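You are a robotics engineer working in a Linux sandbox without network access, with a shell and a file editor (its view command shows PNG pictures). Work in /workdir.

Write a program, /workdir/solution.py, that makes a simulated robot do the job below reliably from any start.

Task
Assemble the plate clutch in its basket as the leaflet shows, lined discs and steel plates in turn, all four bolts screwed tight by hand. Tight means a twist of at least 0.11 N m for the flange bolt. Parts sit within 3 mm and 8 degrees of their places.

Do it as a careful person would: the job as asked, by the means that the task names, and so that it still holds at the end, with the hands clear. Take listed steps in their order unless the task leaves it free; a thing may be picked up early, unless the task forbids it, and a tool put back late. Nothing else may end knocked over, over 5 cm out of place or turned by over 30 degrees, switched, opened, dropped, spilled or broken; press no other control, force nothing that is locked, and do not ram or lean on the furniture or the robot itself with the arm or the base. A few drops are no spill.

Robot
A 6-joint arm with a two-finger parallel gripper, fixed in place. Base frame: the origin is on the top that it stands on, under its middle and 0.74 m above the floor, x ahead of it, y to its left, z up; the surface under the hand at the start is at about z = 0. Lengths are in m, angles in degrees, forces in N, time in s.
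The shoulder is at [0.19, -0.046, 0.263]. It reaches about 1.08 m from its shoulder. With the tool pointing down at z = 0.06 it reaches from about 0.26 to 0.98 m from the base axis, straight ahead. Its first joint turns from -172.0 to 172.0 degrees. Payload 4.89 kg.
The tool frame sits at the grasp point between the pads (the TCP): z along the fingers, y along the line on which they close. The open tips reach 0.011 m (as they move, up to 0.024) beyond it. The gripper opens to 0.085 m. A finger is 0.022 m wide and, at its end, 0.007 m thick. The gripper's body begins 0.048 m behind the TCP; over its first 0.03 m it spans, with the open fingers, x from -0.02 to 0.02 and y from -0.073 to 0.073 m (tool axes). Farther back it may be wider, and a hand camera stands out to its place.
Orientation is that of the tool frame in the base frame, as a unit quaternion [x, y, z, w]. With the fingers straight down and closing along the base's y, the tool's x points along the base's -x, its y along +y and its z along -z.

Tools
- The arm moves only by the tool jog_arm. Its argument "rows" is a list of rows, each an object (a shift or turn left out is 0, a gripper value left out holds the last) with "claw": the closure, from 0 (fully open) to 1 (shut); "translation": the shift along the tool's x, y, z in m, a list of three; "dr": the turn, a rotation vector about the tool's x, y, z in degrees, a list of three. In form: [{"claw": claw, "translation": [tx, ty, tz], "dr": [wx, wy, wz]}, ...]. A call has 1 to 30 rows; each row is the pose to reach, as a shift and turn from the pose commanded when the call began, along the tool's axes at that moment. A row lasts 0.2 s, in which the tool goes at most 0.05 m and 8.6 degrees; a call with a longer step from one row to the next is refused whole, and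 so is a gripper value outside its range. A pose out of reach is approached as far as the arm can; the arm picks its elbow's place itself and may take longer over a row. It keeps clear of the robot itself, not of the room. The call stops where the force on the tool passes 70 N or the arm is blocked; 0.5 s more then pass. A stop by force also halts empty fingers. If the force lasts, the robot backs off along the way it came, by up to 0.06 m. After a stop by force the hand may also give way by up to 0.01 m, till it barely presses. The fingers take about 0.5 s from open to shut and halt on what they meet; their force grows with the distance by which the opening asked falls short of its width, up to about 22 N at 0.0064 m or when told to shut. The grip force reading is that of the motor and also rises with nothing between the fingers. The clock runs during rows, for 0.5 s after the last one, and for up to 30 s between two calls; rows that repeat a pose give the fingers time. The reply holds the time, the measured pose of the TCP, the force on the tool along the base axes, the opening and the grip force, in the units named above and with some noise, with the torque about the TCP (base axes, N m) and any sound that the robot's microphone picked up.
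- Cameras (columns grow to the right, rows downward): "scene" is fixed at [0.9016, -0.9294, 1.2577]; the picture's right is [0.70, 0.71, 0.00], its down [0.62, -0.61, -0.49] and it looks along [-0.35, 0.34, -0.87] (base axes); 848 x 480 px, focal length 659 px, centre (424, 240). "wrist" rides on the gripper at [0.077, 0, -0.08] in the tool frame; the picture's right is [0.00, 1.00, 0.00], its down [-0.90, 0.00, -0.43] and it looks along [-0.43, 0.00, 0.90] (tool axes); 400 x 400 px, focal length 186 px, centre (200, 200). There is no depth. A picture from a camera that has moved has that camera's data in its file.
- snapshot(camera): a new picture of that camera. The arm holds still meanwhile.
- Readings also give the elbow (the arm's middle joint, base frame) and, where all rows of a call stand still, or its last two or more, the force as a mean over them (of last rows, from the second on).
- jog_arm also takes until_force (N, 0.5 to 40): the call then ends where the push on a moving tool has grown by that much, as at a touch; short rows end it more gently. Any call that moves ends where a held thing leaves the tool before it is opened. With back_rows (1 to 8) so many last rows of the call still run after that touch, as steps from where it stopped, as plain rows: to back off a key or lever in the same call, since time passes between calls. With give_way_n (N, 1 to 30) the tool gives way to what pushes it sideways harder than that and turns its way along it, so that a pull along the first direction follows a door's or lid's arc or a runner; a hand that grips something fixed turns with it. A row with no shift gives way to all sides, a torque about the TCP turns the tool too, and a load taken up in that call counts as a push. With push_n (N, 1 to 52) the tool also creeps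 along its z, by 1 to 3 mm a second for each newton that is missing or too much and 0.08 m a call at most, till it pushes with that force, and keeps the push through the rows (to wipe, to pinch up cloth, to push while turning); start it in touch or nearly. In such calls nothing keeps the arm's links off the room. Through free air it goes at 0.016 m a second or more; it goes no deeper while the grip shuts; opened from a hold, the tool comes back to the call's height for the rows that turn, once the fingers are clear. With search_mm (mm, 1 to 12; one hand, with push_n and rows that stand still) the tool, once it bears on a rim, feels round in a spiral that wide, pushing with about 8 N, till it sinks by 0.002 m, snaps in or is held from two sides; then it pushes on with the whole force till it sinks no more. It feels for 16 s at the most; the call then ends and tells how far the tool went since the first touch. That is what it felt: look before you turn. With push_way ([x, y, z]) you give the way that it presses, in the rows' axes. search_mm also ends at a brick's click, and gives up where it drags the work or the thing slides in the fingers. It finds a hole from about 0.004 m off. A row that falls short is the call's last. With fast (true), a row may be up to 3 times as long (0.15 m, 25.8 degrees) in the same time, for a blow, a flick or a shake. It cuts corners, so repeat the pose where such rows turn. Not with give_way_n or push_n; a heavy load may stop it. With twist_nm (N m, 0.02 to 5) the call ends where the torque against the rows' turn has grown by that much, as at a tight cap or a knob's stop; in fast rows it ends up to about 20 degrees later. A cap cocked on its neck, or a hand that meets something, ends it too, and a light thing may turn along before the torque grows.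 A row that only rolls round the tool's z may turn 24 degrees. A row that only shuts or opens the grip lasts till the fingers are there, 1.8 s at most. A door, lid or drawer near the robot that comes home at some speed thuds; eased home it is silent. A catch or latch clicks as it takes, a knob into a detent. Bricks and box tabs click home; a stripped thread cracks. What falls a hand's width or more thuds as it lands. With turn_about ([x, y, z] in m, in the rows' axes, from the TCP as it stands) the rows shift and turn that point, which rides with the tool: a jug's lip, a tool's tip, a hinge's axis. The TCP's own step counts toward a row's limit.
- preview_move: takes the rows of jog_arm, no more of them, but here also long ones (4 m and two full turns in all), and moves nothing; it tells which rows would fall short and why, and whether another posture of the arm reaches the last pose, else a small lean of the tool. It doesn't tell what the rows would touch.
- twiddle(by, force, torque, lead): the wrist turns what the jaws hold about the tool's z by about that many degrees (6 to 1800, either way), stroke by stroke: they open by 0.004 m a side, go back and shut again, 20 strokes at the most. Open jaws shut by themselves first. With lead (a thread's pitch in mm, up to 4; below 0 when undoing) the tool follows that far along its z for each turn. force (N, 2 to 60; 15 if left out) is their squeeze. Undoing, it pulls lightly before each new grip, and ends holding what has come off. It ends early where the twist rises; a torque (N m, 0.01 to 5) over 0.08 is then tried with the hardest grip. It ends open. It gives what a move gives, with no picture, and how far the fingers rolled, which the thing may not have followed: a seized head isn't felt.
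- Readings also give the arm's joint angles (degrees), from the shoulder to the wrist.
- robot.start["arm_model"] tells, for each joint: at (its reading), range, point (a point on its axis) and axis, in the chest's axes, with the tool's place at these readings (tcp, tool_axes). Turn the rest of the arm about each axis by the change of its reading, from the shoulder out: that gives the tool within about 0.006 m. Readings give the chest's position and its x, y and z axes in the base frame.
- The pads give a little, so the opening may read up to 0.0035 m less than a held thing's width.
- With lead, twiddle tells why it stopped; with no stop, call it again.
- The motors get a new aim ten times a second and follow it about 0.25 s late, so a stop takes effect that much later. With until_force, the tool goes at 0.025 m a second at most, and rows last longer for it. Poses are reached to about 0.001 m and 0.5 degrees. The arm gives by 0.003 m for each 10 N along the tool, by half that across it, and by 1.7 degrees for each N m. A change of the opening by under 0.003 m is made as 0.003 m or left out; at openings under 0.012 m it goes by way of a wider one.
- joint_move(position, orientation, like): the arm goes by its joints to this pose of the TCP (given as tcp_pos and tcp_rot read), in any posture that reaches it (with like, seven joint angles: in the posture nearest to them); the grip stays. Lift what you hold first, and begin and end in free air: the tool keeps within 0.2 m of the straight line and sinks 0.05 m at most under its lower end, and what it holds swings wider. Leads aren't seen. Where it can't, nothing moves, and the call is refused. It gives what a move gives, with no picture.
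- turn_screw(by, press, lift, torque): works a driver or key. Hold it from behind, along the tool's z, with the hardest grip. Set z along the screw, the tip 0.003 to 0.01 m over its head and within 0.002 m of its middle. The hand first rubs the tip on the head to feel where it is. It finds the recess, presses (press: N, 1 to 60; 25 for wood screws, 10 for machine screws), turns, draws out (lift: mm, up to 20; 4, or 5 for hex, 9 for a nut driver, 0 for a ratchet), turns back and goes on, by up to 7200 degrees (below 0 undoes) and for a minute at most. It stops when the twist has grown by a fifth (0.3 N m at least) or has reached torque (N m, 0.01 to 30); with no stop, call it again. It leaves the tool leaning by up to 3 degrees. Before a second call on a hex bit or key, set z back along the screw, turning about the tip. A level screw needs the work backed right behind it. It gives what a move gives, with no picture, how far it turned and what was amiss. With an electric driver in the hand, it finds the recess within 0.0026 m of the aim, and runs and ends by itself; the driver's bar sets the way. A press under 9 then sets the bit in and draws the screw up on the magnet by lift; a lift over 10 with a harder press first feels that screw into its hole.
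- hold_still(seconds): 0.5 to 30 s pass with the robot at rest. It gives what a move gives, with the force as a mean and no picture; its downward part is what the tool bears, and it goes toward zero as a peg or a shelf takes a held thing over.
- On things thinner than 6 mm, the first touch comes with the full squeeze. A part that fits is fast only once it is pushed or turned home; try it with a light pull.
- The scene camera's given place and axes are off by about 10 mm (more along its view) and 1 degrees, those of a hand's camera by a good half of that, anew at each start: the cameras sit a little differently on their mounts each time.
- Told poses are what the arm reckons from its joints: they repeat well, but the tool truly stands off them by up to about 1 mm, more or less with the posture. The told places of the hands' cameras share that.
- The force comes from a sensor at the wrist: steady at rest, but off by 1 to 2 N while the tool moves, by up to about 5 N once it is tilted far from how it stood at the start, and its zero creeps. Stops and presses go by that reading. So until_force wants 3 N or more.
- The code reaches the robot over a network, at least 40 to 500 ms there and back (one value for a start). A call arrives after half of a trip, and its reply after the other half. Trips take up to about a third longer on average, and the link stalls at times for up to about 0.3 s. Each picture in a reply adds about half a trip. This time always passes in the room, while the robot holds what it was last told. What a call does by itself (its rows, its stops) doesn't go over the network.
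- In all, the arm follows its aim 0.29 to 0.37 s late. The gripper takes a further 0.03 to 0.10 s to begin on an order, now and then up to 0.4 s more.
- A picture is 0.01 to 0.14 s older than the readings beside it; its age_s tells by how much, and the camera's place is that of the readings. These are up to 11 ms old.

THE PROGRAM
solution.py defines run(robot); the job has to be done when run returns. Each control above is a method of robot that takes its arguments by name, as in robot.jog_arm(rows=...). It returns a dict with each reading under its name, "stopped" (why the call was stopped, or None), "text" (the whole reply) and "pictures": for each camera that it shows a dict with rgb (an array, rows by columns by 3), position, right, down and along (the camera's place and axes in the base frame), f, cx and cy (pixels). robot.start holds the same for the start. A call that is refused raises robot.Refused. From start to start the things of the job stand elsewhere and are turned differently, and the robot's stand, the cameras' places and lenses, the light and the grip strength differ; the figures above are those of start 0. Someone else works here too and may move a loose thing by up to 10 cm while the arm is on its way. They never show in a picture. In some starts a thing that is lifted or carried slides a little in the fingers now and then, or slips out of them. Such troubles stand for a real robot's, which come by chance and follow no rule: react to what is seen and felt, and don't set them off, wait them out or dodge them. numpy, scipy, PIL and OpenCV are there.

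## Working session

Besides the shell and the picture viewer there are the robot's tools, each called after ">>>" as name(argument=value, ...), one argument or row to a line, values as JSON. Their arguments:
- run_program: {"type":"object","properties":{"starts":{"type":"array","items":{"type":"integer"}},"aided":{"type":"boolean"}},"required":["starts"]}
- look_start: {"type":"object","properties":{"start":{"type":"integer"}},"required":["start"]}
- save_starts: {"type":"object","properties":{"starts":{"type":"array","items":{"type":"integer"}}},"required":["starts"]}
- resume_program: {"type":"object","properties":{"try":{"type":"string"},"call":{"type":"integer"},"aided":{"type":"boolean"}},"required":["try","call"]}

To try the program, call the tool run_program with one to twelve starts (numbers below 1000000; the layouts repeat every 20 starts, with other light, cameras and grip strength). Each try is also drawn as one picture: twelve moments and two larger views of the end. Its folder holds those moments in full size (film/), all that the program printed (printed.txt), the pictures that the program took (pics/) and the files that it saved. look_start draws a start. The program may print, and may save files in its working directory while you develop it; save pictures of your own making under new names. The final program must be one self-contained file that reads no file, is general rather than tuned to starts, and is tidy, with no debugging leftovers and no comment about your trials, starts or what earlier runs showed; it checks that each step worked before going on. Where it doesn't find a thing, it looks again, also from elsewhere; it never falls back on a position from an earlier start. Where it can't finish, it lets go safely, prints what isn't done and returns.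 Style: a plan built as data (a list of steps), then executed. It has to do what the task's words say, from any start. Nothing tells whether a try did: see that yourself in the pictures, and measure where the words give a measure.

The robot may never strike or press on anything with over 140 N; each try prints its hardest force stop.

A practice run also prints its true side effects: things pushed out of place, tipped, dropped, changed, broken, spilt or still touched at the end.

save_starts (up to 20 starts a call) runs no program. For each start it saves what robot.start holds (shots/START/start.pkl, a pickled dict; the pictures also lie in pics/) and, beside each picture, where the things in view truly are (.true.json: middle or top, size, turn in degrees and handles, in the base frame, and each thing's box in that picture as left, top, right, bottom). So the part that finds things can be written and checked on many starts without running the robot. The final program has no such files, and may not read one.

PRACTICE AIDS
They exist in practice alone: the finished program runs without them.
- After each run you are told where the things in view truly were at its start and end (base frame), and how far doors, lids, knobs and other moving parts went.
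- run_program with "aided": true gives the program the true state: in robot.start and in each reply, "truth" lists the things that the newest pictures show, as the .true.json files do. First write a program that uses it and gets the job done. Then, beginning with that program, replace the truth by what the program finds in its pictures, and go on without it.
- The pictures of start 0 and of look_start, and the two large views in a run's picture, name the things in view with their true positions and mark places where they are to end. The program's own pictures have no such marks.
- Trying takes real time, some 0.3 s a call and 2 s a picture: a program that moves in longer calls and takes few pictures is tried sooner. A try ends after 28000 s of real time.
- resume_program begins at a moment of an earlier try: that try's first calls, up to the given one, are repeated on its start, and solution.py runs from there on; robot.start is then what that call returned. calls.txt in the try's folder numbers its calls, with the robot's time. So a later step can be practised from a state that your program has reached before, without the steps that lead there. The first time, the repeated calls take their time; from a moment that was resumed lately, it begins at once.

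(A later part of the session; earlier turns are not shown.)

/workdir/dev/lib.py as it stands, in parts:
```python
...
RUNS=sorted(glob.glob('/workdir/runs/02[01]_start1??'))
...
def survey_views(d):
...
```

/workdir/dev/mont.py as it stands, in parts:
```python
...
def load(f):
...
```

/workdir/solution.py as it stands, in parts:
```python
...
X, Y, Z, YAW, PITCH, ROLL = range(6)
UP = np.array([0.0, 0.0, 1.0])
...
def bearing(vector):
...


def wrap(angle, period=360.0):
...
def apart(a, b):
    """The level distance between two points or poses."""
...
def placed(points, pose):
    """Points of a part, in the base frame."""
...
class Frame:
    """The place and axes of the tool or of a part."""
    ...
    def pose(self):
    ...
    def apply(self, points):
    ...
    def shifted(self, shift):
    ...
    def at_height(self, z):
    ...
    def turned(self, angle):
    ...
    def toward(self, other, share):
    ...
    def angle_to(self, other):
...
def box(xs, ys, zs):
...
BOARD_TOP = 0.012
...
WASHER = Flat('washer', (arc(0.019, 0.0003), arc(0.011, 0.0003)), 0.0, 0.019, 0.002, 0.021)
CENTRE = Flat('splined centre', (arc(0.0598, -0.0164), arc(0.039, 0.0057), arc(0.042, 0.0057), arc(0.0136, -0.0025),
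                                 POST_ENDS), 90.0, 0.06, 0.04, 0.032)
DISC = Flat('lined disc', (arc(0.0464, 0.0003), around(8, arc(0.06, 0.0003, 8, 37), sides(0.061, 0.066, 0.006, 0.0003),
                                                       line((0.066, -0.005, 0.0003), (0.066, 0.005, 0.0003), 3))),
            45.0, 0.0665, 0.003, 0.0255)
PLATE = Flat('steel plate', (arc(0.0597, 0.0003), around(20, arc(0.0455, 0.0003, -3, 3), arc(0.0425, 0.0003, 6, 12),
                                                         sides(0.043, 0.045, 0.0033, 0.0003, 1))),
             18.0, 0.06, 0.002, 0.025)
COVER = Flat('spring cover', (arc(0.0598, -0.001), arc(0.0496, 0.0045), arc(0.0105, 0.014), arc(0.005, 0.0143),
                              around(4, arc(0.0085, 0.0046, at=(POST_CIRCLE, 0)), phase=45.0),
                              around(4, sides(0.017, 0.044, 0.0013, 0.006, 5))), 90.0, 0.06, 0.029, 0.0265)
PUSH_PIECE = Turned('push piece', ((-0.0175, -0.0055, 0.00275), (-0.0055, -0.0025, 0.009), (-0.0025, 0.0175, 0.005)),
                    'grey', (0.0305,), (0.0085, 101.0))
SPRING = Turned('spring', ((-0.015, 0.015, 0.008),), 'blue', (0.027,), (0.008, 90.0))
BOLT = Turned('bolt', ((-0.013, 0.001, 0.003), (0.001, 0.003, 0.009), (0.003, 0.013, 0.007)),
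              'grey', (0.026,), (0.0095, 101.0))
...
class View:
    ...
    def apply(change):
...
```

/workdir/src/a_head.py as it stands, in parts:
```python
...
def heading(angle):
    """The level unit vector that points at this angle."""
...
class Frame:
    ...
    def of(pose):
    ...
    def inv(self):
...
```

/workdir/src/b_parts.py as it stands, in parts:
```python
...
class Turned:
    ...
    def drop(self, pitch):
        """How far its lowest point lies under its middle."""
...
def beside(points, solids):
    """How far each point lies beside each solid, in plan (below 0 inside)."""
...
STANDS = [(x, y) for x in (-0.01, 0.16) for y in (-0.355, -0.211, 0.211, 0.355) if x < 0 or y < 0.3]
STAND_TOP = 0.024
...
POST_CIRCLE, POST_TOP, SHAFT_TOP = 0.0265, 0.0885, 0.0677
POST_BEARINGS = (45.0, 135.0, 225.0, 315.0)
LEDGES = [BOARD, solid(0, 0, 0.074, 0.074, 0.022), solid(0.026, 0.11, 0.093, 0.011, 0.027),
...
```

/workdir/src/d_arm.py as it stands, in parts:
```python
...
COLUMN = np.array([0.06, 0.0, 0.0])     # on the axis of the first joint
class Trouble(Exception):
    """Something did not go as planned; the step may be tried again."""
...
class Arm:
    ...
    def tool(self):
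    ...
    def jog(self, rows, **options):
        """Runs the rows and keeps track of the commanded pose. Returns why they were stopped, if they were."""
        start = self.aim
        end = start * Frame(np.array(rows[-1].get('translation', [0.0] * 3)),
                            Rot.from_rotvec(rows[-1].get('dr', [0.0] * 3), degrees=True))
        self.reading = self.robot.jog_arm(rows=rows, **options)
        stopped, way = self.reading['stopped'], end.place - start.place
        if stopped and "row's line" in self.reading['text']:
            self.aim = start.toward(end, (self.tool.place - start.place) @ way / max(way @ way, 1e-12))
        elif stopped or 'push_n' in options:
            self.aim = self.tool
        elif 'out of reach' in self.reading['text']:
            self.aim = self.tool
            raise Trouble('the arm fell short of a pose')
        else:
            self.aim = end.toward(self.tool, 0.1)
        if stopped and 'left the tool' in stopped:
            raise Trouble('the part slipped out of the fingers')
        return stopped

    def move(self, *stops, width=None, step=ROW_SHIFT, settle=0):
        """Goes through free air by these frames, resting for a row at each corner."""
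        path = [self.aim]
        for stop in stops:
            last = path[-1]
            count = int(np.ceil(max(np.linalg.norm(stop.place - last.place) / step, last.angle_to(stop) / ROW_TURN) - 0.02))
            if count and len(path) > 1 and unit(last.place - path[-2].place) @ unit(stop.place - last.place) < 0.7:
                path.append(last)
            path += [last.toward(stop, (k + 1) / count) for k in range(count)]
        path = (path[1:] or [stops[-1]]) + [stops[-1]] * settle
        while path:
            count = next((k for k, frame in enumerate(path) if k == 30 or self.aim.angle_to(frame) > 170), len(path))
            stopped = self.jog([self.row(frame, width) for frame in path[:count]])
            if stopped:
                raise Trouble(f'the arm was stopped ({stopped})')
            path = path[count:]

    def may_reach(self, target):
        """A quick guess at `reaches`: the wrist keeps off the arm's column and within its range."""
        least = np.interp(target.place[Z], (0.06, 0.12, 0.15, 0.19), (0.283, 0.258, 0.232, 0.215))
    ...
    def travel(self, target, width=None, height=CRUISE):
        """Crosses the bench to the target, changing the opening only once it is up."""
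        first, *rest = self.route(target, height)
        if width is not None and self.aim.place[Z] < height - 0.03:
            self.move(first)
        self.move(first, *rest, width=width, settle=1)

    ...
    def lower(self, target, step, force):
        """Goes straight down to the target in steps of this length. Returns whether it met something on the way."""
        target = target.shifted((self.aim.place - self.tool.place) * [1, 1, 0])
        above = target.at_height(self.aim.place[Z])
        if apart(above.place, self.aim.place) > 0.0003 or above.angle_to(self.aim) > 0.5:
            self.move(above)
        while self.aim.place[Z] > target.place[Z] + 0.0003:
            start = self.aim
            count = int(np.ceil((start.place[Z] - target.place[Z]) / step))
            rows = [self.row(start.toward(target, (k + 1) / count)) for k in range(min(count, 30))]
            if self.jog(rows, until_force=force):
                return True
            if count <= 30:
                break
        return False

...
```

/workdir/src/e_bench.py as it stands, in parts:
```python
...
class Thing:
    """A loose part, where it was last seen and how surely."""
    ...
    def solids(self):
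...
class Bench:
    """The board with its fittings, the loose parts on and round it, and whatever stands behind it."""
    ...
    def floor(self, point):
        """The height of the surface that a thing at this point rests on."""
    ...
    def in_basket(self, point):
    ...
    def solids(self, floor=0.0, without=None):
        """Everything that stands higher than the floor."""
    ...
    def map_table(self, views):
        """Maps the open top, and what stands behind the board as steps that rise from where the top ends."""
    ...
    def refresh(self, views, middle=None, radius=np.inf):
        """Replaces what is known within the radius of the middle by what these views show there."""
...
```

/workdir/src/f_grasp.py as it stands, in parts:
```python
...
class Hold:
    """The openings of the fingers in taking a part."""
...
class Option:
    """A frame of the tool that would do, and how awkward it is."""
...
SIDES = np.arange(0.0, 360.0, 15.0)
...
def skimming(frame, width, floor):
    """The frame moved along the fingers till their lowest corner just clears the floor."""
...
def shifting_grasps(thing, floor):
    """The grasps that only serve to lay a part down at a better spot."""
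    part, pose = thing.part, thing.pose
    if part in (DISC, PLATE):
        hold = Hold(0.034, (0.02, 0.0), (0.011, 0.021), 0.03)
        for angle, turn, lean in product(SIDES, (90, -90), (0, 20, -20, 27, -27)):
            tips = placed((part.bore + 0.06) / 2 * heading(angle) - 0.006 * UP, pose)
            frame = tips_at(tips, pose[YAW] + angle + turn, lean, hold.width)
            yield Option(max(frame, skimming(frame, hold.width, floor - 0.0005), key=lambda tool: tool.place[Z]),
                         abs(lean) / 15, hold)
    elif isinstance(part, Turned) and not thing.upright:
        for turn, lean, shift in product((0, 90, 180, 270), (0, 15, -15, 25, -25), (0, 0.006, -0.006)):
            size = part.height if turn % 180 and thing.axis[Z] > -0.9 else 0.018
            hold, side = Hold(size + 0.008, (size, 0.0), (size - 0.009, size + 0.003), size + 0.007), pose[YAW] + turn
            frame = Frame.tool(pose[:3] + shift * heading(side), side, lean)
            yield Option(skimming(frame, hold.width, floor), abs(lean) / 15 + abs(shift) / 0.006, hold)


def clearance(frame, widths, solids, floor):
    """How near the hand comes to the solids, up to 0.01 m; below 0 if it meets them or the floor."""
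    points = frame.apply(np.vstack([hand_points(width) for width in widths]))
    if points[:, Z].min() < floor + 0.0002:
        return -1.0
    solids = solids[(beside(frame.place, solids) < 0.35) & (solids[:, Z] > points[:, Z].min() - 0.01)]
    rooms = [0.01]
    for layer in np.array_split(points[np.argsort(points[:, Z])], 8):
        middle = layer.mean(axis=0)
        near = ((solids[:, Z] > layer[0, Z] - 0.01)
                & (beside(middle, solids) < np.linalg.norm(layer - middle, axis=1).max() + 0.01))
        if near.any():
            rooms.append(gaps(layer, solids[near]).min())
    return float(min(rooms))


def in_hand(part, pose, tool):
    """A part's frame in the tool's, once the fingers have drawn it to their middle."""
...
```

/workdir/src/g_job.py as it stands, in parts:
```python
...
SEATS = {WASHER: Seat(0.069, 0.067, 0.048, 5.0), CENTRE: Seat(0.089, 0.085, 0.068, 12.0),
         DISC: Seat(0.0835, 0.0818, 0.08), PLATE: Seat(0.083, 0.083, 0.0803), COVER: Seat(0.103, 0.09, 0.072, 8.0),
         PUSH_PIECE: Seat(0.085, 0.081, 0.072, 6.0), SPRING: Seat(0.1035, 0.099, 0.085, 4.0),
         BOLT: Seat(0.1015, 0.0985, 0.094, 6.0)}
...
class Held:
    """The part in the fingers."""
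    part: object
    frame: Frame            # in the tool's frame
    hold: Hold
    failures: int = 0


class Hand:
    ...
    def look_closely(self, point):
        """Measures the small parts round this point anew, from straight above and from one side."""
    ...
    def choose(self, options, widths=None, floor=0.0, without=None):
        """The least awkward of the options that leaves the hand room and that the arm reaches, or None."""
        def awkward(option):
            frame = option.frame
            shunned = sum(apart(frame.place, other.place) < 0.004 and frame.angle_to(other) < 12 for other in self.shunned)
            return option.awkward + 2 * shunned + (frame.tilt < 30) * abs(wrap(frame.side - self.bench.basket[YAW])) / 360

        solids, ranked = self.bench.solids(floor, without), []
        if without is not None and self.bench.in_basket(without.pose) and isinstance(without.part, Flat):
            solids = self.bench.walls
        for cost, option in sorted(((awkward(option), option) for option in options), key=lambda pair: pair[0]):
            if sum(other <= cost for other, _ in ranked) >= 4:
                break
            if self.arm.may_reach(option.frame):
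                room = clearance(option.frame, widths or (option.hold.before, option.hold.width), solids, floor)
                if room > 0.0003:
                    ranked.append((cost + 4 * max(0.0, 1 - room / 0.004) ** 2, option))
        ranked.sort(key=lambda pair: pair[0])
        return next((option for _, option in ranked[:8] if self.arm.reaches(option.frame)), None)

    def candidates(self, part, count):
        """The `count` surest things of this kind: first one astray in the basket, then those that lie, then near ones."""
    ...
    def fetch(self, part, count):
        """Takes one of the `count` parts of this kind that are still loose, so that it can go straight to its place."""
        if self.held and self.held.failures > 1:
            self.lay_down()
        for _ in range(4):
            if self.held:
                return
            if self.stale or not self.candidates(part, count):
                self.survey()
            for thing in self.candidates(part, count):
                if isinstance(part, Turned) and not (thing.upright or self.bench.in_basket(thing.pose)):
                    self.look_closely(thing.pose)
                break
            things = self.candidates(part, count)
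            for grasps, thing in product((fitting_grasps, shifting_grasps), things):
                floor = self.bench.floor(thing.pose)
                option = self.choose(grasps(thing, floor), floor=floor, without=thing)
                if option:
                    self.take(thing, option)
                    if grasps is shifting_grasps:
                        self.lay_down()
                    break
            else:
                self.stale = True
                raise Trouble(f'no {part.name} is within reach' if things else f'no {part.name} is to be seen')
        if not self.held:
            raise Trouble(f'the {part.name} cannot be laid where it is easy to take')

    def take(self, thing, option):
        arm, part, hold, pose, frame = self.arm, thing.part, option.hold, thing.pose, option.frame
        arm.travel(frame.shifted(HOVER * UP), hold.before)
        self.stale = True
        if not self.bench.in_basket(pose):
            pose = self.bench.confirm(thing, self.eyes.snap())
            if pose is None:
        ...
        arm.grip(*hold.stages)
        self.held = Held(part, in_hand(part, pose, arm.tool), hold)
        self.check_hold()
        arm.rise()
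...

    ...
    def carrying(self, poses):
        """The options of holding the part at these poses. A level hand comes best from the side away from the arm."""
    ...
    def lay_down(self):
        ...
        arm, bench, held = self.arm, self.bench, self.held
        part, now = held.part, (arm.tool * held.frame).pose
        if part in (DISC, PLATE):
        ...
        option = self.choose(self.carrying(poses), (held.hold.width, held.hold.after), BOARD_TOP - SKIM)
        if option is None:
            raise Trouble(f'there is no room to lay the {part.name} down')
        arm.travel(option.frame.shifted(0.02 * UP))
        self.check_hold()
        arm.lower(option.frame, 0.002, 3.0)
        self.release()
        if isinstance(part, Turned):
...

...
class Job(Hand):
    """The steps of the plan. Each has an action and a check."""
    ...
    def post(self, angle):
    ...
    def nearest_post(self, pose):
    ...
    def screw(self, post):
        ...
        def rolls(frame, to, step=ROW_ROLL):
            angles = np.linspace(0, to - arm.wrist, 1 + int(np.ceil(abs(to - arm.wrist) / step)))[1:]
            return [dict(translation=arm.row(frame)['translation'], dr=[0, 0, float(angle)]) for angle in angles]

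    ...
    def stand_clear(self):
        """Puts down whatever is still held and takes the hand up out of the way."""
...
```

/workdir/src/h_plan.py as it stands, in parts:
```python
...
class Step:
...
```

```bash
cd /workdir && python3 - <<'E'
p='src/d_arm.py'; s=open(p).read()
s=s.replace("            self.aim = end.toward(self.tool, 0.1)\n","            self.aim = end\n")
s=s.replace('''        """Goes through free air by these frames, resting for a row at each corner."""''','''        """Goes through free air by these frames. Once it has settled for some rows, it reckons from where it stands."""''')
s=s.replace('''            path = path[count:]
''','''            path = path[count:]
        if settle:
            self.aim = self.tool
''')
s=s.replace("self.move(first, *rest, width=width, settle=1)","self.move(first, *rest, width=width, settle=2)")
s=s.replace("""        target = target.shifted((self.aim.place - self.tool.place) * [1, 1, 0])
        above""","""        above""")
s=s.replace("if apart(above.place, self.aim.place) > 0.0003 or above.angle_to(self.aim) > 0.5:","if apart(above.place, self.aim.place) > 0.0006 or above.angle_to(self.aim) > 1.0:")
s=s.replace("""            start = self.aim
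            count = int(np.ceil((start.place[Z]""","""            start = target.at_height(self.aim.place[Z])
            count = int(np.ceil((start.place[Z]""")
open(p,'w').write(s)

p='src/g_job.py'; s=open(p).read()
s=s.replace("""    hold: Hold
    failures: int = 0""","""    hold: Hold
    taken: Frame            # where the tool stood in taking it
    failures: int = 0""")
s=s.replace("Held(part, in_hand(part, pose, arm.tool), hold)","Held(part, in_hand(part, pose, arm.tool), hold, arm.tool)")
a=s.index("        part, now = held.part, (arm.tool * held.frame).pose"); b=s.index("        if option is None:\n            raise Trouble(f'there is no room")
s=s[:a]+'''        part, lay = held.part, held.taken * held.frame
        axis, poses = lay.axes.apply(UP), []
        if part in (DISC, PLATE):
            for spot in placed([[*stand, STAND_TOP + part.height / 2] for stand in STANDS], bench.basket):
                if all(apart(spot, thing.pose) > 0.08 for thing in bench.things) and apart(spot, COLUMN) > 0.3:
                    poses += [([*spot, lay.pose[YAW] + turn, 0, 0], apart(spot, lay.place) / 0.3) for turn in SIDES]
        else:
            flat = isinstance(part, Flat)
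            rest = BOARD_TOP + 0.0005 + (part.height / 2 if flat else part.drop(np.degrees(np.arccos(axis[Z]))))
            spots = placed(box(np.arange(0.02, 0.2, 0.02), np.arange(-0.36, 0.37, 0.02), (rest,)), bench.basket)
            rooms = beside(spots, bench.solids(BOARD_TOP)).min(axis=1) - (part.radius if flat else 0.0)
            for (spot, room), turn in product(zip(spots, rooms), (0, 45, -45, 90, -90)):
                if room > 0.005 and apart(spot, COLUMN) > 0.33:
                    poses.append((Frame(spot, lay.axes).turned(bench.basket[YAW] + turn - bearing(axis)).pose,
                                  max(0.0, 0.04 - room) / 0.005 + apart(spot, lay.place) / 0.3 + abs(turn) / 90))
        option = self.choose(self.carrying(poses), (held.hold.width, held.hold.after), BOARD_TOP)
'''+s[b:]
s=s.replace("        arm.lower(option.frame, 0.002, 3.0)\n","        arm.lower(option.frame.shifted(-0.001 * UP), 0.002, 3.0)\n")
s=s.replace("""            for thing in self.candidates(part, count):
                if isinstance(part, Turned) and not (thing.upright or self.bench.in_basket(thing.pose)):
                    self.look_closely(thing.pose)
                break
""","""            for thing in self.candidates(part, count)[:1]:
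                if isinstance(part, Turned) and not (thing.upright or self.bench.in_basket(thing.pose)):
                    self.look_closely(thing.pose)
""")
s=s.replace("angles = np.linspace(0, to - arm.wrist, 1 + int(np.ceil(abs(to - arm.wrist) / step)))[1:]","angles = np.linspace(0, to - arm.wrist, 2 + int(abs(to - arm.wrist) / step))[1:]")
open(p,'w').write(s)
E
cat > dev/wrap.py <<'E'


import pickle as _pk, time as _tm, traceback as _tb
_LOG = open('log.txt', 'w', buffering=1)
_print = print
def log(*a): _print(*a, file=_LOG)
def print(*a): log('PRINT', *a); _print(*a)
np.set_printoptions(suppress=True, linewidth=250, precision=1)
_NM={'centre washer':WASHER,'splined centre':CENTRE,'lined disc':DISC,'toothed steel plate':PLATE,'spring cover':COVER,'push piece':PUSH_PIECE,'blue spring':SPRING,'flange bolt':BOLT}
def _p(pose): return None if pose is None else np.array(pose,float) * [1000, 1000, 1000, 1, 1, 1]
class Spy:
    truth = None
    def __init__(s, robot):
        s.robot = robot; s.start = robot.start; s.Refused = robot.Refused; s.n = 0; s.last = robot.start
    def __getattr__(s, name):
        def call(**kw):
            s.n += 1
            r = getattr(s.robot, name)(**kw)
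            if name == 'snapshot':
                pic = dict(r['pictures'][kw['camera']]); Spy.truth = r.get('truth')
                pic.update({k: s.last[k] for k in ('tcp_pos', 'tcp_rot', 'width')}, truth=r.get('truth'))
                _pk.dump(pic, open(f'p{s.n:03d}.pkl', 'wb')); log(s.n, 'SNAP')
            elif name == 'preview_move': log(s.n, 'preview', r['text'][:110].replace('\n', ' '))
            else:
                s.last = r
                std = ('time','tcp_pos','tcp_rot','ft_force','wrist_torque','width','grasp_force','joint angles','elbow','joints allow','chest','mean force')
                extra = [l[:70] for l in r['text'].split('\n') if not l.startswith(std)]
                f = Frame(np.array(r['tcp_pos']), Rot.from_quat(r['tcp_rot']))
                log(s.n, 't%.0f' % r['time'], len(kw.get('rows', [])), *[f'{k[:5]}={v}' for k, v in kw.items() if k not in ('rows', 'push_way')], (f.place * 1000).round(1), 's%.0f l%.0f' % (wrap(f.side), f.tilt), 'j%.0f' % r['joint angles'][-1], 'F', r['ft_force'], 'Tz', r['wrist_torque'][2], 'w%.1f' % (r['width'] * 1000), 'g%.0f' % r['grasp_force'], *extra)
            return r
        return call
def _err(part, pose):
    ts = [t for t in Spy.truth or [] if _NM.get(t['name']) is part]
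    if not ts or pose is None: return ''
    t = min(ts, key=lambda t: np.linalg.norm(t['centre'] - pose[:3]))
    return f"err {(pose[:3] - t['centre']) * 1000} yaw {wrap(pose[YAW] - t['yaw'], getattr(part, 'period', 360)):.1f} tilt {t['tilt']}"
def _hook(cls, name, before=None, after=None):
    old = getattr(cls, name)
    def new(self, *a, **k):
        if before: before(self, *a, **k)
        r = old(self, *a, **k)
        if after: after(self, r, *a, **k)
        return r
    setattr(cls, name, new)
def _things(b): return ' | '.join(f'{t.part.name[:6]} {_p(t.pose)[:5].round().astype(int).tolist()} {t.sureness:.2f}' for t in b.things)
_hook(Eyes, 'find_basket', after=lambda s, r: log('# CAL', s.mount * 1000, _p(r)))
_hook(Hand, 'survey', lambda s: log('# survey'), lambda s, r: log('# things', _things(s.bench)))
_hook(Hand, 'look_closely', lambda s, p: log('# closely', p[:3] * 1000), lambda s, r, p: log('# near', [(t.part.name, _p(t.pose), round(t.sureness, 2), _err(t.part, t.pose)) for t in s.bench.things if apart(t.pose, p) < 0.04]))
_hook(Hand, 'take', lambda s, t, o: log('# take', t.part.name, _p(t.pose), 'awk %.1f' % o.awkward, 'side %.0f tilt %.0f' % (wrap(o.frame.side), o.frame.tilt), 'room %.1f' % (1000 * clearance(o.frame, (o.hold.before,), s.bench.solids(s.bench.floor(t.pose), t), 0))))
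_hook(Bench, 'confirm', after=lambda s, r, t, v: log('# confirm', _p(r), _err(t.part, r)))
_hook(Hand, 'measure_held', lambda s: setattr(s, '_was', (s.arm.tool * s.held.frame).pose), lambda s, r: log('# held', _p((s.arm.tool * s.held.frame).pose - s._was), _err(s.held.part, (s.arm.tool * s.held.frame).pose)))
_hook(Hand, 'lay_down', lambda s: log('# lay down'))
_hook(Hand, 'insert', lambda s, *a: log('# insert', s.held.part.name, _p(s.held.frame.pose)), lambda s, r, *a: log('# inserted', _p(r)))
_hook(Job, 'measure_posts', after=lambda s, r, v: log('# centre', _p(s.centre), _err(CENTRE, s.centre)))
_hook(Job, 'tighten', after=lambda s, r: log('# tight', r))
_perform, _run = perform, run
def perform(job, step, troubles):
    log('#### STEP', step.name, job.arm.robot.n)
    robot, job.arm.robot = job.arm.robot, None
    _pk.dump(None, open('tmp.pkl', 'wb'))
    job.arm.robot = robot
    _save(job, step)
    check = step.check
    def checked(job, step):
        r = check(job, step)
        log('# check', r, [(t['centre'], t['tilt']) for t in Spy.truth or [] if _NM.get(t['name']) is step.part and job.bench.in_basket(t['centre'])], [_p(t.pose) for t in job.bench.things if job.bench.in_basket(t.pose)] if job.bench else '')
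        return r
    return _perform(job, Step(step.name, step.action, checked, step.part, step.height, step.loose), troubles)
_PARTS = [WASHER, CENTRE, DISC, PLATE, COVER, PUSH_PIECE, SPRING, BOLT]
def _save(job, step):
    b = job.bench
    if b is None: return
    _pk.dump(dict(step=step.name, call=job.arm.robot.n, mount=job.eyes.mount, white=job.eyes.white, basket=b.basket, top=b.top, walls=b.walls, fittings=b.fittings,
                  things=[(_PARTS.index(t.part), t.pose, t.sureness) for t in b.things], stale=job.stale, centre=job.centre, sprung=job.sprung, bolted=job.bolted),
             open(f'state{[s.name for s in PLAN].index(step.name):02d}.pkl', 'wb'))
def _load(job, f):
    d = _pk.load(open(f, 'rb')); b = job.bench = Bench(d['basket']); job.eyes.mount, job.eyes.white = d['mount'], d['white']
    b.top, b.walls, b.fittings = d['top'], d['walls'], d['fittings']; b.things = [Thing(_PARTS[k], p, s) for k, p, s in d['things']]
    job.stale, job.centre, job.sprung, job.bolted = d['stale'], d['centre'], d['sprung'], d['bolted']
    return [s.name for s in PLAN].index(d['step'])
RESUME, UNTIL = None, 99
def run(robot):
    global PLAN
    try:
        robot = Spy(robot)
        job, troubles = Job(robot), (Trouble, robot.Refused)
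        first = _load(job, RESUME) if RESUME else 0
        left = list(PLAN)[first:UNTIL]
        while left and perform(job, left[0], troubles): left.pop(0)
        try: job.stand_clear()
        except troubles as t: print('standing clear', t)
        print('LEFT', [s.name for s in left][:1], 'time', job.arm.reading['time'])
    except Exception:
        log(_tb.format_exc()); print('CRASH', _tb.format_exc()[-300:])
E
sed -i '/robot, job.arm.robot = job.arm.robot, None/,/job.arm.robot = robot/d' dev/wrap.py
cat > dev/build.sh <<'E'
#!/bin/bash
# usage: build.sh [python line appended to the practice build] | build.sh final
cd /workdir
if [ "$1" = final ]; then cat src/*.py > solution.py; else cat src/*.py dev/wrap.py > solution.py; echo "$1" >> solution.py; fi
python3 -m py_compile solution.py && rm -rf __pycache__ && wc -l solution.py
E
chmod +x dev/build.sh; dev/build.sh "UNTIL = 6"
cat > dev/t5.py <<'E'
from lib import *
import time
class FakeRobot:
    def __init__(s,b):
        f=Frame.tool([b[0],b[1],0.165],0); j1=bearing(f.place-COLUMN)-np.degrees(np.arcsin(0.133/apart(f.place,COLUMN)))
        s.start=dict(tcp_pos=f.place,tcp_rot=f.axes.as_quat(),width=0.05); s.start['joint angles']=[0]*6+[wrap(j1+180)]
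    def preview_move(s,rows): return dict(text='')
for d in [RUNS[int(a)] for a in sys.argv[1:]]:
    I,vs=survey_views(d); j=Job(FakeRobot(I['basket'])); b=j.bench=Bench(I['basket']); b.map_table(vs); b.refresh(vs); j.centre=b.basket+[0,0,0.068,0,0,0]
    out=[]; T0=time.time()
    for t in b.things:
        fl=b.floor(t.pose)
        for g in (fitting_grasps,shifting_grasps):
            o=j.choose(g(t,fl),floor=fl,without=t)
            if o: break
        if o is None: out.append(f'{t.part.name} NONE {t.pose}'); continue
        room=clearance(o.frame,(o.hold.before,o.hold.width),b.solids(fl,t),fl)*1000
        s=f'{t.part.name[:6]}{"" if t.upright else " lying"}{" SHIFT" if g is shifting_grasps else ""} s{wrap(o.frame.side):.0f} l{o.frame.tilt:.0f} a{o.awkward:.1f} r{room:.1f}'
        if isinstance(t.part,Turned) and not t.upright and g is fitting_grasps:
            j.held=Held(t.part,in_hand(t.part,t.pose,o.frame),o.hold,o.frame); seat=SEATS[t.part]; hs=np.linspace(seat.let_go,seat.caught-0.0015,4)
            p=j.choose(j.carrying(([*j.post(a)[:2],z,y,0,0],(z-hs[0])/0.006) for a in POST_BEARINGS for z in hs for y in SIDES),(o.hold.width,o.hold.after))
            s+=' -> '+(f'post{j.nearest_post(p.pose):.0f} z{p.pose[Z]:.4f} s{wrap(p.frame.side):.0f} l{p.frame.tilt:.0f} r{1000*clearance(p.frame,(o.hold.after,),b.solids(),0):.1f}' if p else 'NONE')
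        if o.awkward or room<3 or not t.upright or abs(wrap(o.frame.side))>10: out.append(s)
    print(d[-3:],'%.0fs'%(time.time()-T0),*out,sep=' | ')
E
(python3 dev/t5.py 0 1 2 3 4 & python3 dev/t5.py 5 6 7 8 9; wait) 2>&1 | cut -c1-900
```

```text
1717 solution.py
108 | 1s | steel  SHIFT s-15 l0 a0.0 r4.6 | steel  s60 l0 a0.0 r3.8 | centre s38 l0 a0.0 r2.0 | spring s45 l0 a0.0 r4.8 | spring s15 l0 a0.0 r5.7 | flange bolt NONE [  0.326   -0.2788   0.0218 287.2894 101.6393   0.    ] | flange lying s75 l15 a0.0 r2.9 -> post225 z0.0940 s120 l87 r8.2 | flange lying SHIFT s3 l0 a0.0 r7.0
110 | 1s | lined  s60 l0 a0.0 r3.7 | lined  s60 l0 a0.0 r3.4 | steel  SHIFT s75 l0 a0.0 r10.0 | spring s-15 l0 a0.0 r3.7 | spring lying s1 l8 a0.2 r10.0 -> post315 z0.0892 s120 l80 r2.8 | flange bolt NONE [  0.2995  -0.2734   0.0213 215.3496 105.4842   0.    ] | flange lying SHIFT s-28 l0 a0.0 r8.4
112 | 1s | lined  s-60 l0 a0.0 r4.1 | lined  s60 l0 a0.0 r4.7 | lined  s-60 l0 a0.0 r3.9 | lined  s60 l0 a0.0 r4.2 | steel  SHIFT s75 l0 a0.0 r10.0 | centre s-36 l0 a0.0 r4.4 | spring s45 l0 a0.0 r4.8 | push p s-90 l0 a0.0 r5.0 | flange s-45 l0 a0.0 r6.6 | flange lying SHIFT s35 l0 a0.0 r5.4
116 | 2s | steel  SHIFT s-60 l0 a0.0 r4.3 | steel  s60 l0 a0.0 r3.7 | steel  s-60 l0 a0.0 r3.8 | centre s-30 l0 a0.0 r6.5 | push p s90 l0 a0.0 r3.8 | flange s45 l0 a0.0 r7.2 | flange lying s21 l15 a0.0 r1.5 -> post45 z0.0940 s135 l90 r7.2 | flange lying SHIFT s0 l15 a2.0 r6.6 | push p lying s-63 l0 a0.0 r10.0 -> NONE
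119 | 1s | lined  s-60 l0 a0.0 r4.3 | lined  s-60 l0 a0.0 r4.2 | lined  s60 l0 a0.0 r4.0 | lined  s60 l0 a0.0 r4.3 | steel  SHIFT s-15 l0 a0.0 r9.3 | steel  SHIFT s-60 l20 a1.3 r4.6 | spring s-30 l0 a0.0 r4.0 | flange s-45 l0 a0.0 r6.7 | flange lying s102 l15 a0.0 r6.5 -> post315 z0.0940 s120 l88 r9.3
117 | 1s | steel  SHIFT s-75 l20 a1.3 r10.0 | steel  SHIFT s-15 l0 a0.0 r9.0 | centre s39 l0 a0.0 r3.0 | spring s-30 l0 a0.0 r4.8 | flange s45 l0 a0.0 r6.9
100 | 1s | lined  s-60 l0 a0.0 r4.7 | lined  s-60 l0 a0.0 r4.0 | lined  s59 l0 a0.0 r3.3 | lined  s120 l0 a0.0 r3.8 | steel  SHIFT s-60 l0 a0.0 r4.1 | spring s-30 l0 a0.0 r5.0 | spring s45 l0 a0.0 r4.8 | flange s-45 l0 a0.0 r6.5 | flange lying s-89 l15 a1.0 r9.0 -> post45 z0.0940 s135 l85 r8.3
101 | 1s | steel  SHIFT s75 l0 a0.0 r10.0 | steel  s0 l0 a0.0 r2.9 | spring s45 l0 a0.0 r3.6 | flange s-45 l0 a0.0 r6.3 | flange lying s3 l15 a0.0 r0.8 -> post315 z0.0940 s120 l90 r8.3 | flange lying SHIFT s-9 l0 a0.0 r10.0
102 | 1s | steel  SHIFT s75 l0 a0.0 r10.0 | steel  s60 l0 a0.0 r3.6 | steel  s-60 l0 a0.0 r4.1 | spring s-30 l0 a0.0 r5.1 | spring s45 l0 a0.0 r5.0 | flange s45 l0 a0.0 r7.1 | flange lying SHIFT s12 l0 a0.0 r9.6 | flange lying SHIFT s-7 l0 a0.0 r10.0
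103 | 1s | lined  s-60 l0 a0.0 r4.1 | lined  s60 l0 a0.0 r5.0 | lined  s59 l0 a0.0 r4.3 | lined  s60 l0 a0.0 r5.2 | steel  SHIFT s75 l0 a0.0 r10.0 | spring s45 l0 a0.0 r5.1 | spring s60 l0 a0.0 r7.2 | flange s-45 l0 a0.0 r7.2 | flange lying SHIFT s27 l0 a0.0 r6.6 | flange lying s43 l0 a0.0 r2.2 -> post315 z0.0940 s120 l67 r10.0
```

```bash
cd /workdir && sed -i 's/cost + 4 \* max(0.0, 1 - room \/ 0.004) \*\* 2/cost + 4 * max(0.0, 1 - room \/ 0.0035) ** 2/' src/g_job.py && python3 - <<'E'
p='dev/t5.py'; s=open(p).read()
s=s.replace("    for t in b.things:\n","    b.things=[t for t in b.things if t.part is BOLT]\n    for t in b.things:\n")
s=s.replace("""f'{t.part.name[:6]}{"" if t.upright else " lying"}""","""f'{(Frame.of(b.basket).inv().apply(t.pose[:3])*1000).round()} y{t.pose[3]:.0f}{"" if t.upright else " lying"}""")
s=s.replace("if o.awkward or room<3 or not t.upright or abs(wrap(o.frame.side))>10","if not t.upright")
open(p,'w').write(s)
E
(python3 dev/t5.py 1 2 3 4 & python3 dev/t5.py 5 6 7 8 9; wait) 2>&1 | cut -c1-900
```

```text
100 | 0s | [119.  79.  22.] y263 lying s-89 l15 a1.0 r9.0 -> post45 z0.0940 s135 l85 r8.3
101 | 0s | [103.  72.  21.] y3 lying s-5 l15 a1.0 r2.8 -> post315 z0.0940 s120 l90 r8.2 | [-86. 122.  21.] y261 lying SHIFT s-9 l0 a0.0 r10.0
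102 | 0s | [143. 108.  22.] y192 lying SHIFT s12 l0 a0.0 r9.6 | [102.  37.  22.] y173 lying SHIFT s-7 l0 a0.0 r10.0
103 | 0s | [106.  35.  21.] y27 lying s27 l15 a0.0 r10.0 -> post315 z0.0940 s120 l86 r10.0 | [-132.  129.    7.] y43 lying s43 l0 a0.0 r2.2 -> post315 z0.0940 s120 l67 r10.0
108 | 0s | [-20. 136.  22.] y287 lying SHIFT s107 l0 a1.0 r2.1 | [111.  25.  22.] y75 lying s75 l15 a0.0 r10.0 -> post225 z0.0940 s120 l87 r8.2 | [-86. 113.  22.] y273 lying SHIFT s3 l0 a0.0 r7.0
110 | 0s | flange bolt NONE [  0.2995  -0.2734   0.0213 215.3496 105.4842   0.    ] | [-85. 124.  22.] y62 lying SHIFT s-28 l0 a0.0 r8.4
112 | 0s | [114.  17.  22.] y125 lying SHIFT s35 l0 a0.0 r10.0
116 | 0s | [149.  59.  21.] y21 lying s21 l15 a0.0 r6.9 -> post45 z0.0940 s135 l90 r7.2 | [-118.  169.   13.] y0 lying SHIFT s0 l15 a2.0 r6.6
119 | 0s | [127.  20.  22.] y102 lying s102 l15 a0.0 r10.0 -> post315 z0.0940 s120 l88 r9.3
```

```bash
cd /workdir && python3 - <<'E'
p='src/f_grasp.py'; s=open(p).read()
a=s.index("        for turn, lean, shift in product((0, 90, 180, 270)"); b=s.index("def clearance(")
s=s[:a]+'''        for turn, lean, shift in product(SIDES, (0, 15, -15, 25, -25), (0, 0.006, -0.006)):
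            side = pose[YAW] + turn
            across = (placed(part.rims, pose) - pose[:3]) @ heading(side + 90.0)
            size = round(float(np.ptp(across)), 3)
            hold = Hold(size + 0.006, (size, 0.0), (0.005, size + 0.003), size + 0.007)
            frame = Frame.tool(pose[:3] + shift * heading(side) + (across.max() + across.min()) / 2 * heading(side + 90.0),
                               side, lean)
            yield Option(skimming(frame, hold.width, floor),
                         abs(lean) / 15 + abs(shift) / 0.006 + abs(wrap(turn, 90.0)) / 15, hold)


'''+s[b:]
open(p,'w').write(s)
p='src/b_parts.py'; s=open(p).read()
s=s.replace("POST_BEARINGS = (45.0, 135.0, 225.0, 315.0)","POST_BEARINGS = (135.0, 225.0, 45.0, 315.0)     # those come first that a level hand gets at worst")
open(p,'w').write(s)
E
(python3 dev/t5.py 2 3 7 & python3 dev/t5.py 5 6 8; wait) 2>&1 | cut -c1-900;  dev/build.sh "UNTIL = 6"
```

```text
101 | 0s | [103.  72.  21.] y3 lying s-5 l15 a1.0 r2.8 -> post315 z0.0940 s120 l90 r8.2 | [-86. 122.  21.] y261 lying SHIFT s-9 l0 a0.0 r9.9
102 | 0s | [143. 108.  22.] y192 lying SHIFT s12 l0 a0.0 r9.6 | [102.  37.  22.] y173 lying SHIFT s-7 l0 a0.0 r10.0
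112 | 0s | [114.  17.  22.] y125 lying SHIFT s35 l0 a0.0 r10.0
108 | 0s | [-20. 136.  22.] y287 lying SHIFT s-88 l0 a1.0 r2.9 | [111.  25.  22.] y75 lying s75 l15 a0.0 r10.0 -> post225 z0.0940 s120 l87 r8.2 | [-86. 113.  22.] y273 lying SHIFT s3 l0 a0.0 r7.0
110 | 1s | [  3. 142.  21.] y215 lying SHIFT s65 l15 a3.0 r2.1 | [-85. 124.  22.] y62 lying SHIFT s-28 l0 a0.0 r7.2
116 | 0s | [149.  59.  21.] y21 lying s21 l15 a0.0 r6.9 -> post45 z0.0940 s135 l90 r7.2 | [-118.  169.   13.] y0 lying SHIFT s0 l15 a2.0 r6.6
1721 solution.py
```

>>> run_program(
  starts=[100],
  aided=true,
)

```text
start 100: the program ran to its end; ended at 385 s after 198 calls; force stops 0; side effects: none; picture: runs/022_start100/film.png
truly, at the start (base frame, m): centre washer middle [0.547, -0.33, 0.021], turned 90.0 degrees; splined centre middle [0.517, -0.435, 0.032], turned 90.0 degrees; lined disc middle [0.337, -0.576, 0.026], turned 90.0 degrees; toothed steel plate middle [0.337, -0.154, 0.025], turned 90.0 degrees; lined disc middle [0.337, -0.72, 0.026], turned 90.0 degrees; toothed steel plate middle [0.337, -0.01, 0.025], turned 90.0 degrees; lined disc middle [0.507, -0.576, 0.026], turned 90.0 degrees; toothed steel plate middle [0.507, -0.154, 0.025], turned 90.0 degrees; lined disc middle [0.507, -0.72, 0.026], turned 90.0 degrees; push piece middle [0.591, -0.274, 0.03], turned -41.0 degrees; spring cover middle [0.507, -0.01, 0.027], turned 90.0 degrees; blue spring middle [0.424, -0.475, 0.027], turned 90.0 degrees; blue spring middle [0.376, -0.475, 0.027], turned 90.0 degrees; blue spring middle [0.328, -0.475, 0.027], turned 90.0 degrees; blue spring middle [0.262, -0.474, 0.027], turned -6.0 degrees; flange bolt middle [0.466, -0.286, 0.022], turned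 -96.0 degrees
truly, at the end (base frame, m): splined centre middle [0.347, -0.365, 0.068], turned 89.0 degrees; lined disc middle [0.347, -0.365, 0.054], turned 90.0 degrees; toothed steel plate middle [0.347, -0.365, 0.056], turned 35.0 degrees; lined disc middle [0.337, -0.72, 0.026], turned 90.0 degrees; toothed steel plate middle [0.337, -0.01, 0.025], turned 90.0 degrees; lined disc middle [0.507, -0.576, 0.026], turned 90.0 degrees; toothed steel plate middle [0.507, -0.154, 0.025], turned 90.0 degrees; lined disc middle [0.507, -0.72, 0.026], turned 90.0 degrees; push piece middle [0.591, -0.274, 0.03], turned -41.0 degrees; spring cover middle [0.507, -0.01, 0.027], turned 90.0 degrees; blue spring middle [0.424, -0.475, 0.027], turned 90.0 degrees; blue spring middle [0.376, -0.475, 0.027], turned 90.0 degrees; blue spring middle [0.328, -0.475, 0.027], turned 90.0 degrees; blue spring middle [0.262, -0.474, 0.027], turned -6.0 degrees; flange bolt middle [0.461, -0.287, 0.022], turned -153.0 degrees; flange bolt middle [0.396, -0.255, 0.026], turned 90.0 degrees
steel plate 1: the fingers do not hold the steel plate
steel plate 1: the fingers do not hold the steel plate
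steel plate 1: the fingers do not hold the steel plate
LEFT ['steel plate 1'] time 385.1
```

```bash
cd /workdir && ls runs/022_start100 | head -80 && grep -n '^#\|PRINT' runs/022_start100/log.txt | cut -c1-260 | head -120
```

```text
calls.txt
film
film.png
log.txt
p004.pkl
p006.pkl
p008.pkl
p010.pkl
p012.pkl
p014.pkl
p016.pkl
p018.pkl
p020.pkl
p022.pkl
p024.pkl
p026.pkl
p028.pkl
p031.pkl
p038.pkl
p046.pkl
p050.pkl
p058.pkl
p065.pkl
p069.pkl
p076.pkl
p082.pkl
p086.pkl
p093.pkl
p096.pkl
p098.pkl
p100.pkl
p102.pkl
p104.pkl
p106.pkl
p108.pkl
p110.pkl
p113.pkl
p121.pkl
p124.pkl
p126.pkl
p128.pkl
p130.pkl
p132.pkl
p134.pkl
p136.pkl
p138.pkl
p141.pkl
p147.pkl
p150.pkl
p152.pkl
p154.pkl
p156.pkl
p158.pkl
p160.pkl
p162.pkl
p164.pkl
p167.pkl
p174.pkl
p181.pkl
p188.pkl
p196.pkl
pics
printed.txt
solution.py
state01.pkl
state02.pkl
state03.pkl
state04.pkl
1:#### STEP find the basket 0
14:# CAL [-4.1 -2.1  0.7  2.9  4.  -2.9] [ 347.5 -365.5    0.     0.3    0.     0. ]
15:# check True [] []
16:#### STEP centre washer 12
17:# survey
34:# things lined  [338, -721, 26, 0, 0] 0.63 | lined  [508, -578, 26, 0, 0] 0.74 | lined  [338, -577, 26, 0, 0] 0.74 | lined  [508, -721, 26, 0, 0] 0.81 | spring [507, -11, 27, -2, 0] 0.81 | steel  [338, -12, 25, 0, 0] 0.66 | steel  [338, -155, 25, 0, 0] 0.71
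36:# take centre washer [ 547.5 -330.8   21.     8.7    0.     0. ] awk 0.0 side -6 tilt 0 room 8.9
39:# confirm [ 547.2 -330.5   21.    17.7    0.     0. ] err [ 0.2 -0.5  0. ] yaw -72.3 tilt 0
44:# insert centre washer [   0.     0.    19.7  -14.9    0.3 -179.8]
48:# held [-0.3 -0.5 -1.  -0.1 -0.1  0.1] err [-0.2 -1.  -0.9] yaw -72.1 tilt 1
55:# inserted [ 347.5 -365.5   47.    15.     0.     0. ]
58:# centre None 
59:# check True [([0.347, -0.365, 0.047], 0)] []
60:#### STEP splined centre 46
62:# take splined centre [ 518.1 -435.8   32.     0.     0.     0. ] awk 0.0 side 0 tilt 0 room 10.0
66:# confirm [ 517.5 -435.6   32.     0.9    0.     0. ] err [ 0.5 -0.6  0. ] yaw 0.9 tilt 0
72:# insert splined centre [ -0.5   0.   12.4  -0.1  -0.  179.8]
76:# held [-0.  -0.6 -0.2  3.2 -0.   0.1] err [ 0.8 -0.9 -0.7] yaw 4.5 tilt 0
82:# inserted [ 347.5 -365.5   68.2    0.3    0.     0. ]
85:# check True [([0.347, -0.365, 0.068], 0)] []
86:#### STEP lined disc 1 65
88:# take lined disc [ 338.5 -577.5   25.5    0.4    0.     0. ] awk 0.0 side 0 tilt 0 room 3.5
92:# confirm [ 337.8 -576.5   25.5    0.4    0.     0. ] err [ 0.8 -0.5 -0.5] yaw 0.4 tilt 0
97:# insert lined disc [  0.4   0.    6.1   0.2  -0.1 179.9]
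101:# held [0. 0. 0. 0. 0. 0.] err [ 0.6  0.6 -6.5] yaw 0.4 tilt 2
106:# inserted [ 347.5 -365.5   80.5    0.3    0.     0. ]
109:# centre [ 347.6 -365.2   68.    -3.8    0.     0. ] err [ 0.6 -0.2  0. ] yaw 0.2 tilt 0
110:# check True [([0.347, -0.365, 0.054], 0)] []
111:#### STEP steel plate 1 82
113:# take steel plate [ 338.1 -155.    25.     0.3    0.     0. ] awk 0.0 side 60 tilt 0 room 3.7
117:# confirm [ 337.6 -154.7   25.     0.4    0.     0. ] err [ 0.6 -0.7  0. ] yaw 0.4 tilt 0
122:PRINT steel plate 1: the fingers do not hold the steel plate
126:# check False [] []
127:# survey
145:# things lined  [338, -721, 26, 0, 0] 0.61 | lined  [508, -577, 26, 0, 0] 0.73 | lined  [508, -721, 26, 0, 0] 0.79 | spring [507, -11, 27, -2, 0] 0.81 | steel  [338, -12, 25, 0, 0] 0.66 | steel  [341, -157, 25, -1, 0] 0.72 | steel  [508, -155, 25, 0, 0] 0.
147:# take steel plate [ 340.6 -156.5   25.    -0.5    0.     0. ] awk 0.0 side 119 tilt 0 room 6.6
150:# confirm [ 339.9 -156.    25.    -0.3    0.     0. ] err [-0.1 -1.   0. ] yaw 0.7 tilt 0
156:PRINT steel plate 1: the fingers do not hold the steel plate
160:# check False [] []
161:# survey
179:# things lined  [338, -722, 26, 0, 0] 0.62 | lined  [508, -578, 26, 0, 0] 0.73 | lined  [508, -721, 26, 0, 0] 0.79 | spring [508, -11, 27, -2, 0] 0.80 | steel  [338, -12, 25, 0, 0] 0.65 | steel  [508, -155, 25, 0, 0] 0.71 | steel  [356, -146, 25, 0, 0] 0.7
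181:# take steel plate [ 355.9 -145.6   25.    -0.4    0.     0. ] awk 0.0 side 45 tilt 0 room 7.1
184:# confirm [ 355.7 -145.1   25.    -0.6    0.     0. ] err [ 0.7 -0.1  0. ] yaw 0.4 tilt 0
188:PRINT steel plate 1: the fingers do not hold the steel plate
192:# check False [] []
193:# survey
211:# things lined  [508, -578, 26, 0, 0] 0.74 | lined  [338, -721, 26, 0, 0] 0.61 | lined  [508, -721, 26, 0, 0] 0.78 | spring [507, -11, 27, -2, 0] 0.79 | steel  [338, -12, 25, 0, 0] 0.66 | steel  [358, -147, 25, 0, 0] 0.74 | steel  [508, -155, 25, 0, 0] 0.7
213:# take steel plate [ 357.6 -146.6   25.    -0.2    0.     0. ] awk 0.0 side 60 tilt 0 room 10.0
216:# confirm [ 357.1 -146.2   25.    -0.3    0.     0. ] err [ 0.1 -0.2  0. ] yaw 0.7 tilt 0
221:# insert steel plate [ -0.2   0.    8.3  60.2  -0.  179.8]
225:# held [ 0.5 -0.2 -0.9 -0.4  0.  -0.4] err [ 0.3  0.1 -1. ] yaw 0.2 tilt 0
231:# inserted [ 347.5 -365.5   80.3  302.2    0.     0. ]
234:# check False [([0.348, -0.365, 0.056], 0)] [array([ 347.1, -365.2,   63.3,    5.6,    0. ,    0. ])]
242:# check False [([0.347, -0.365, 0.056], 0)] [array([ 346.8, -364.8,   63.3,   -4.3,    0. ,    0. ])]
251:# check False [([0.347, -0.365, 0.056], 0)] [array([ 346.8, -365.4,   63.5,  -11.9,    0. ,    0. ])]
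254:PRINT LEFT ['steel plate 1'] time 385.1
```

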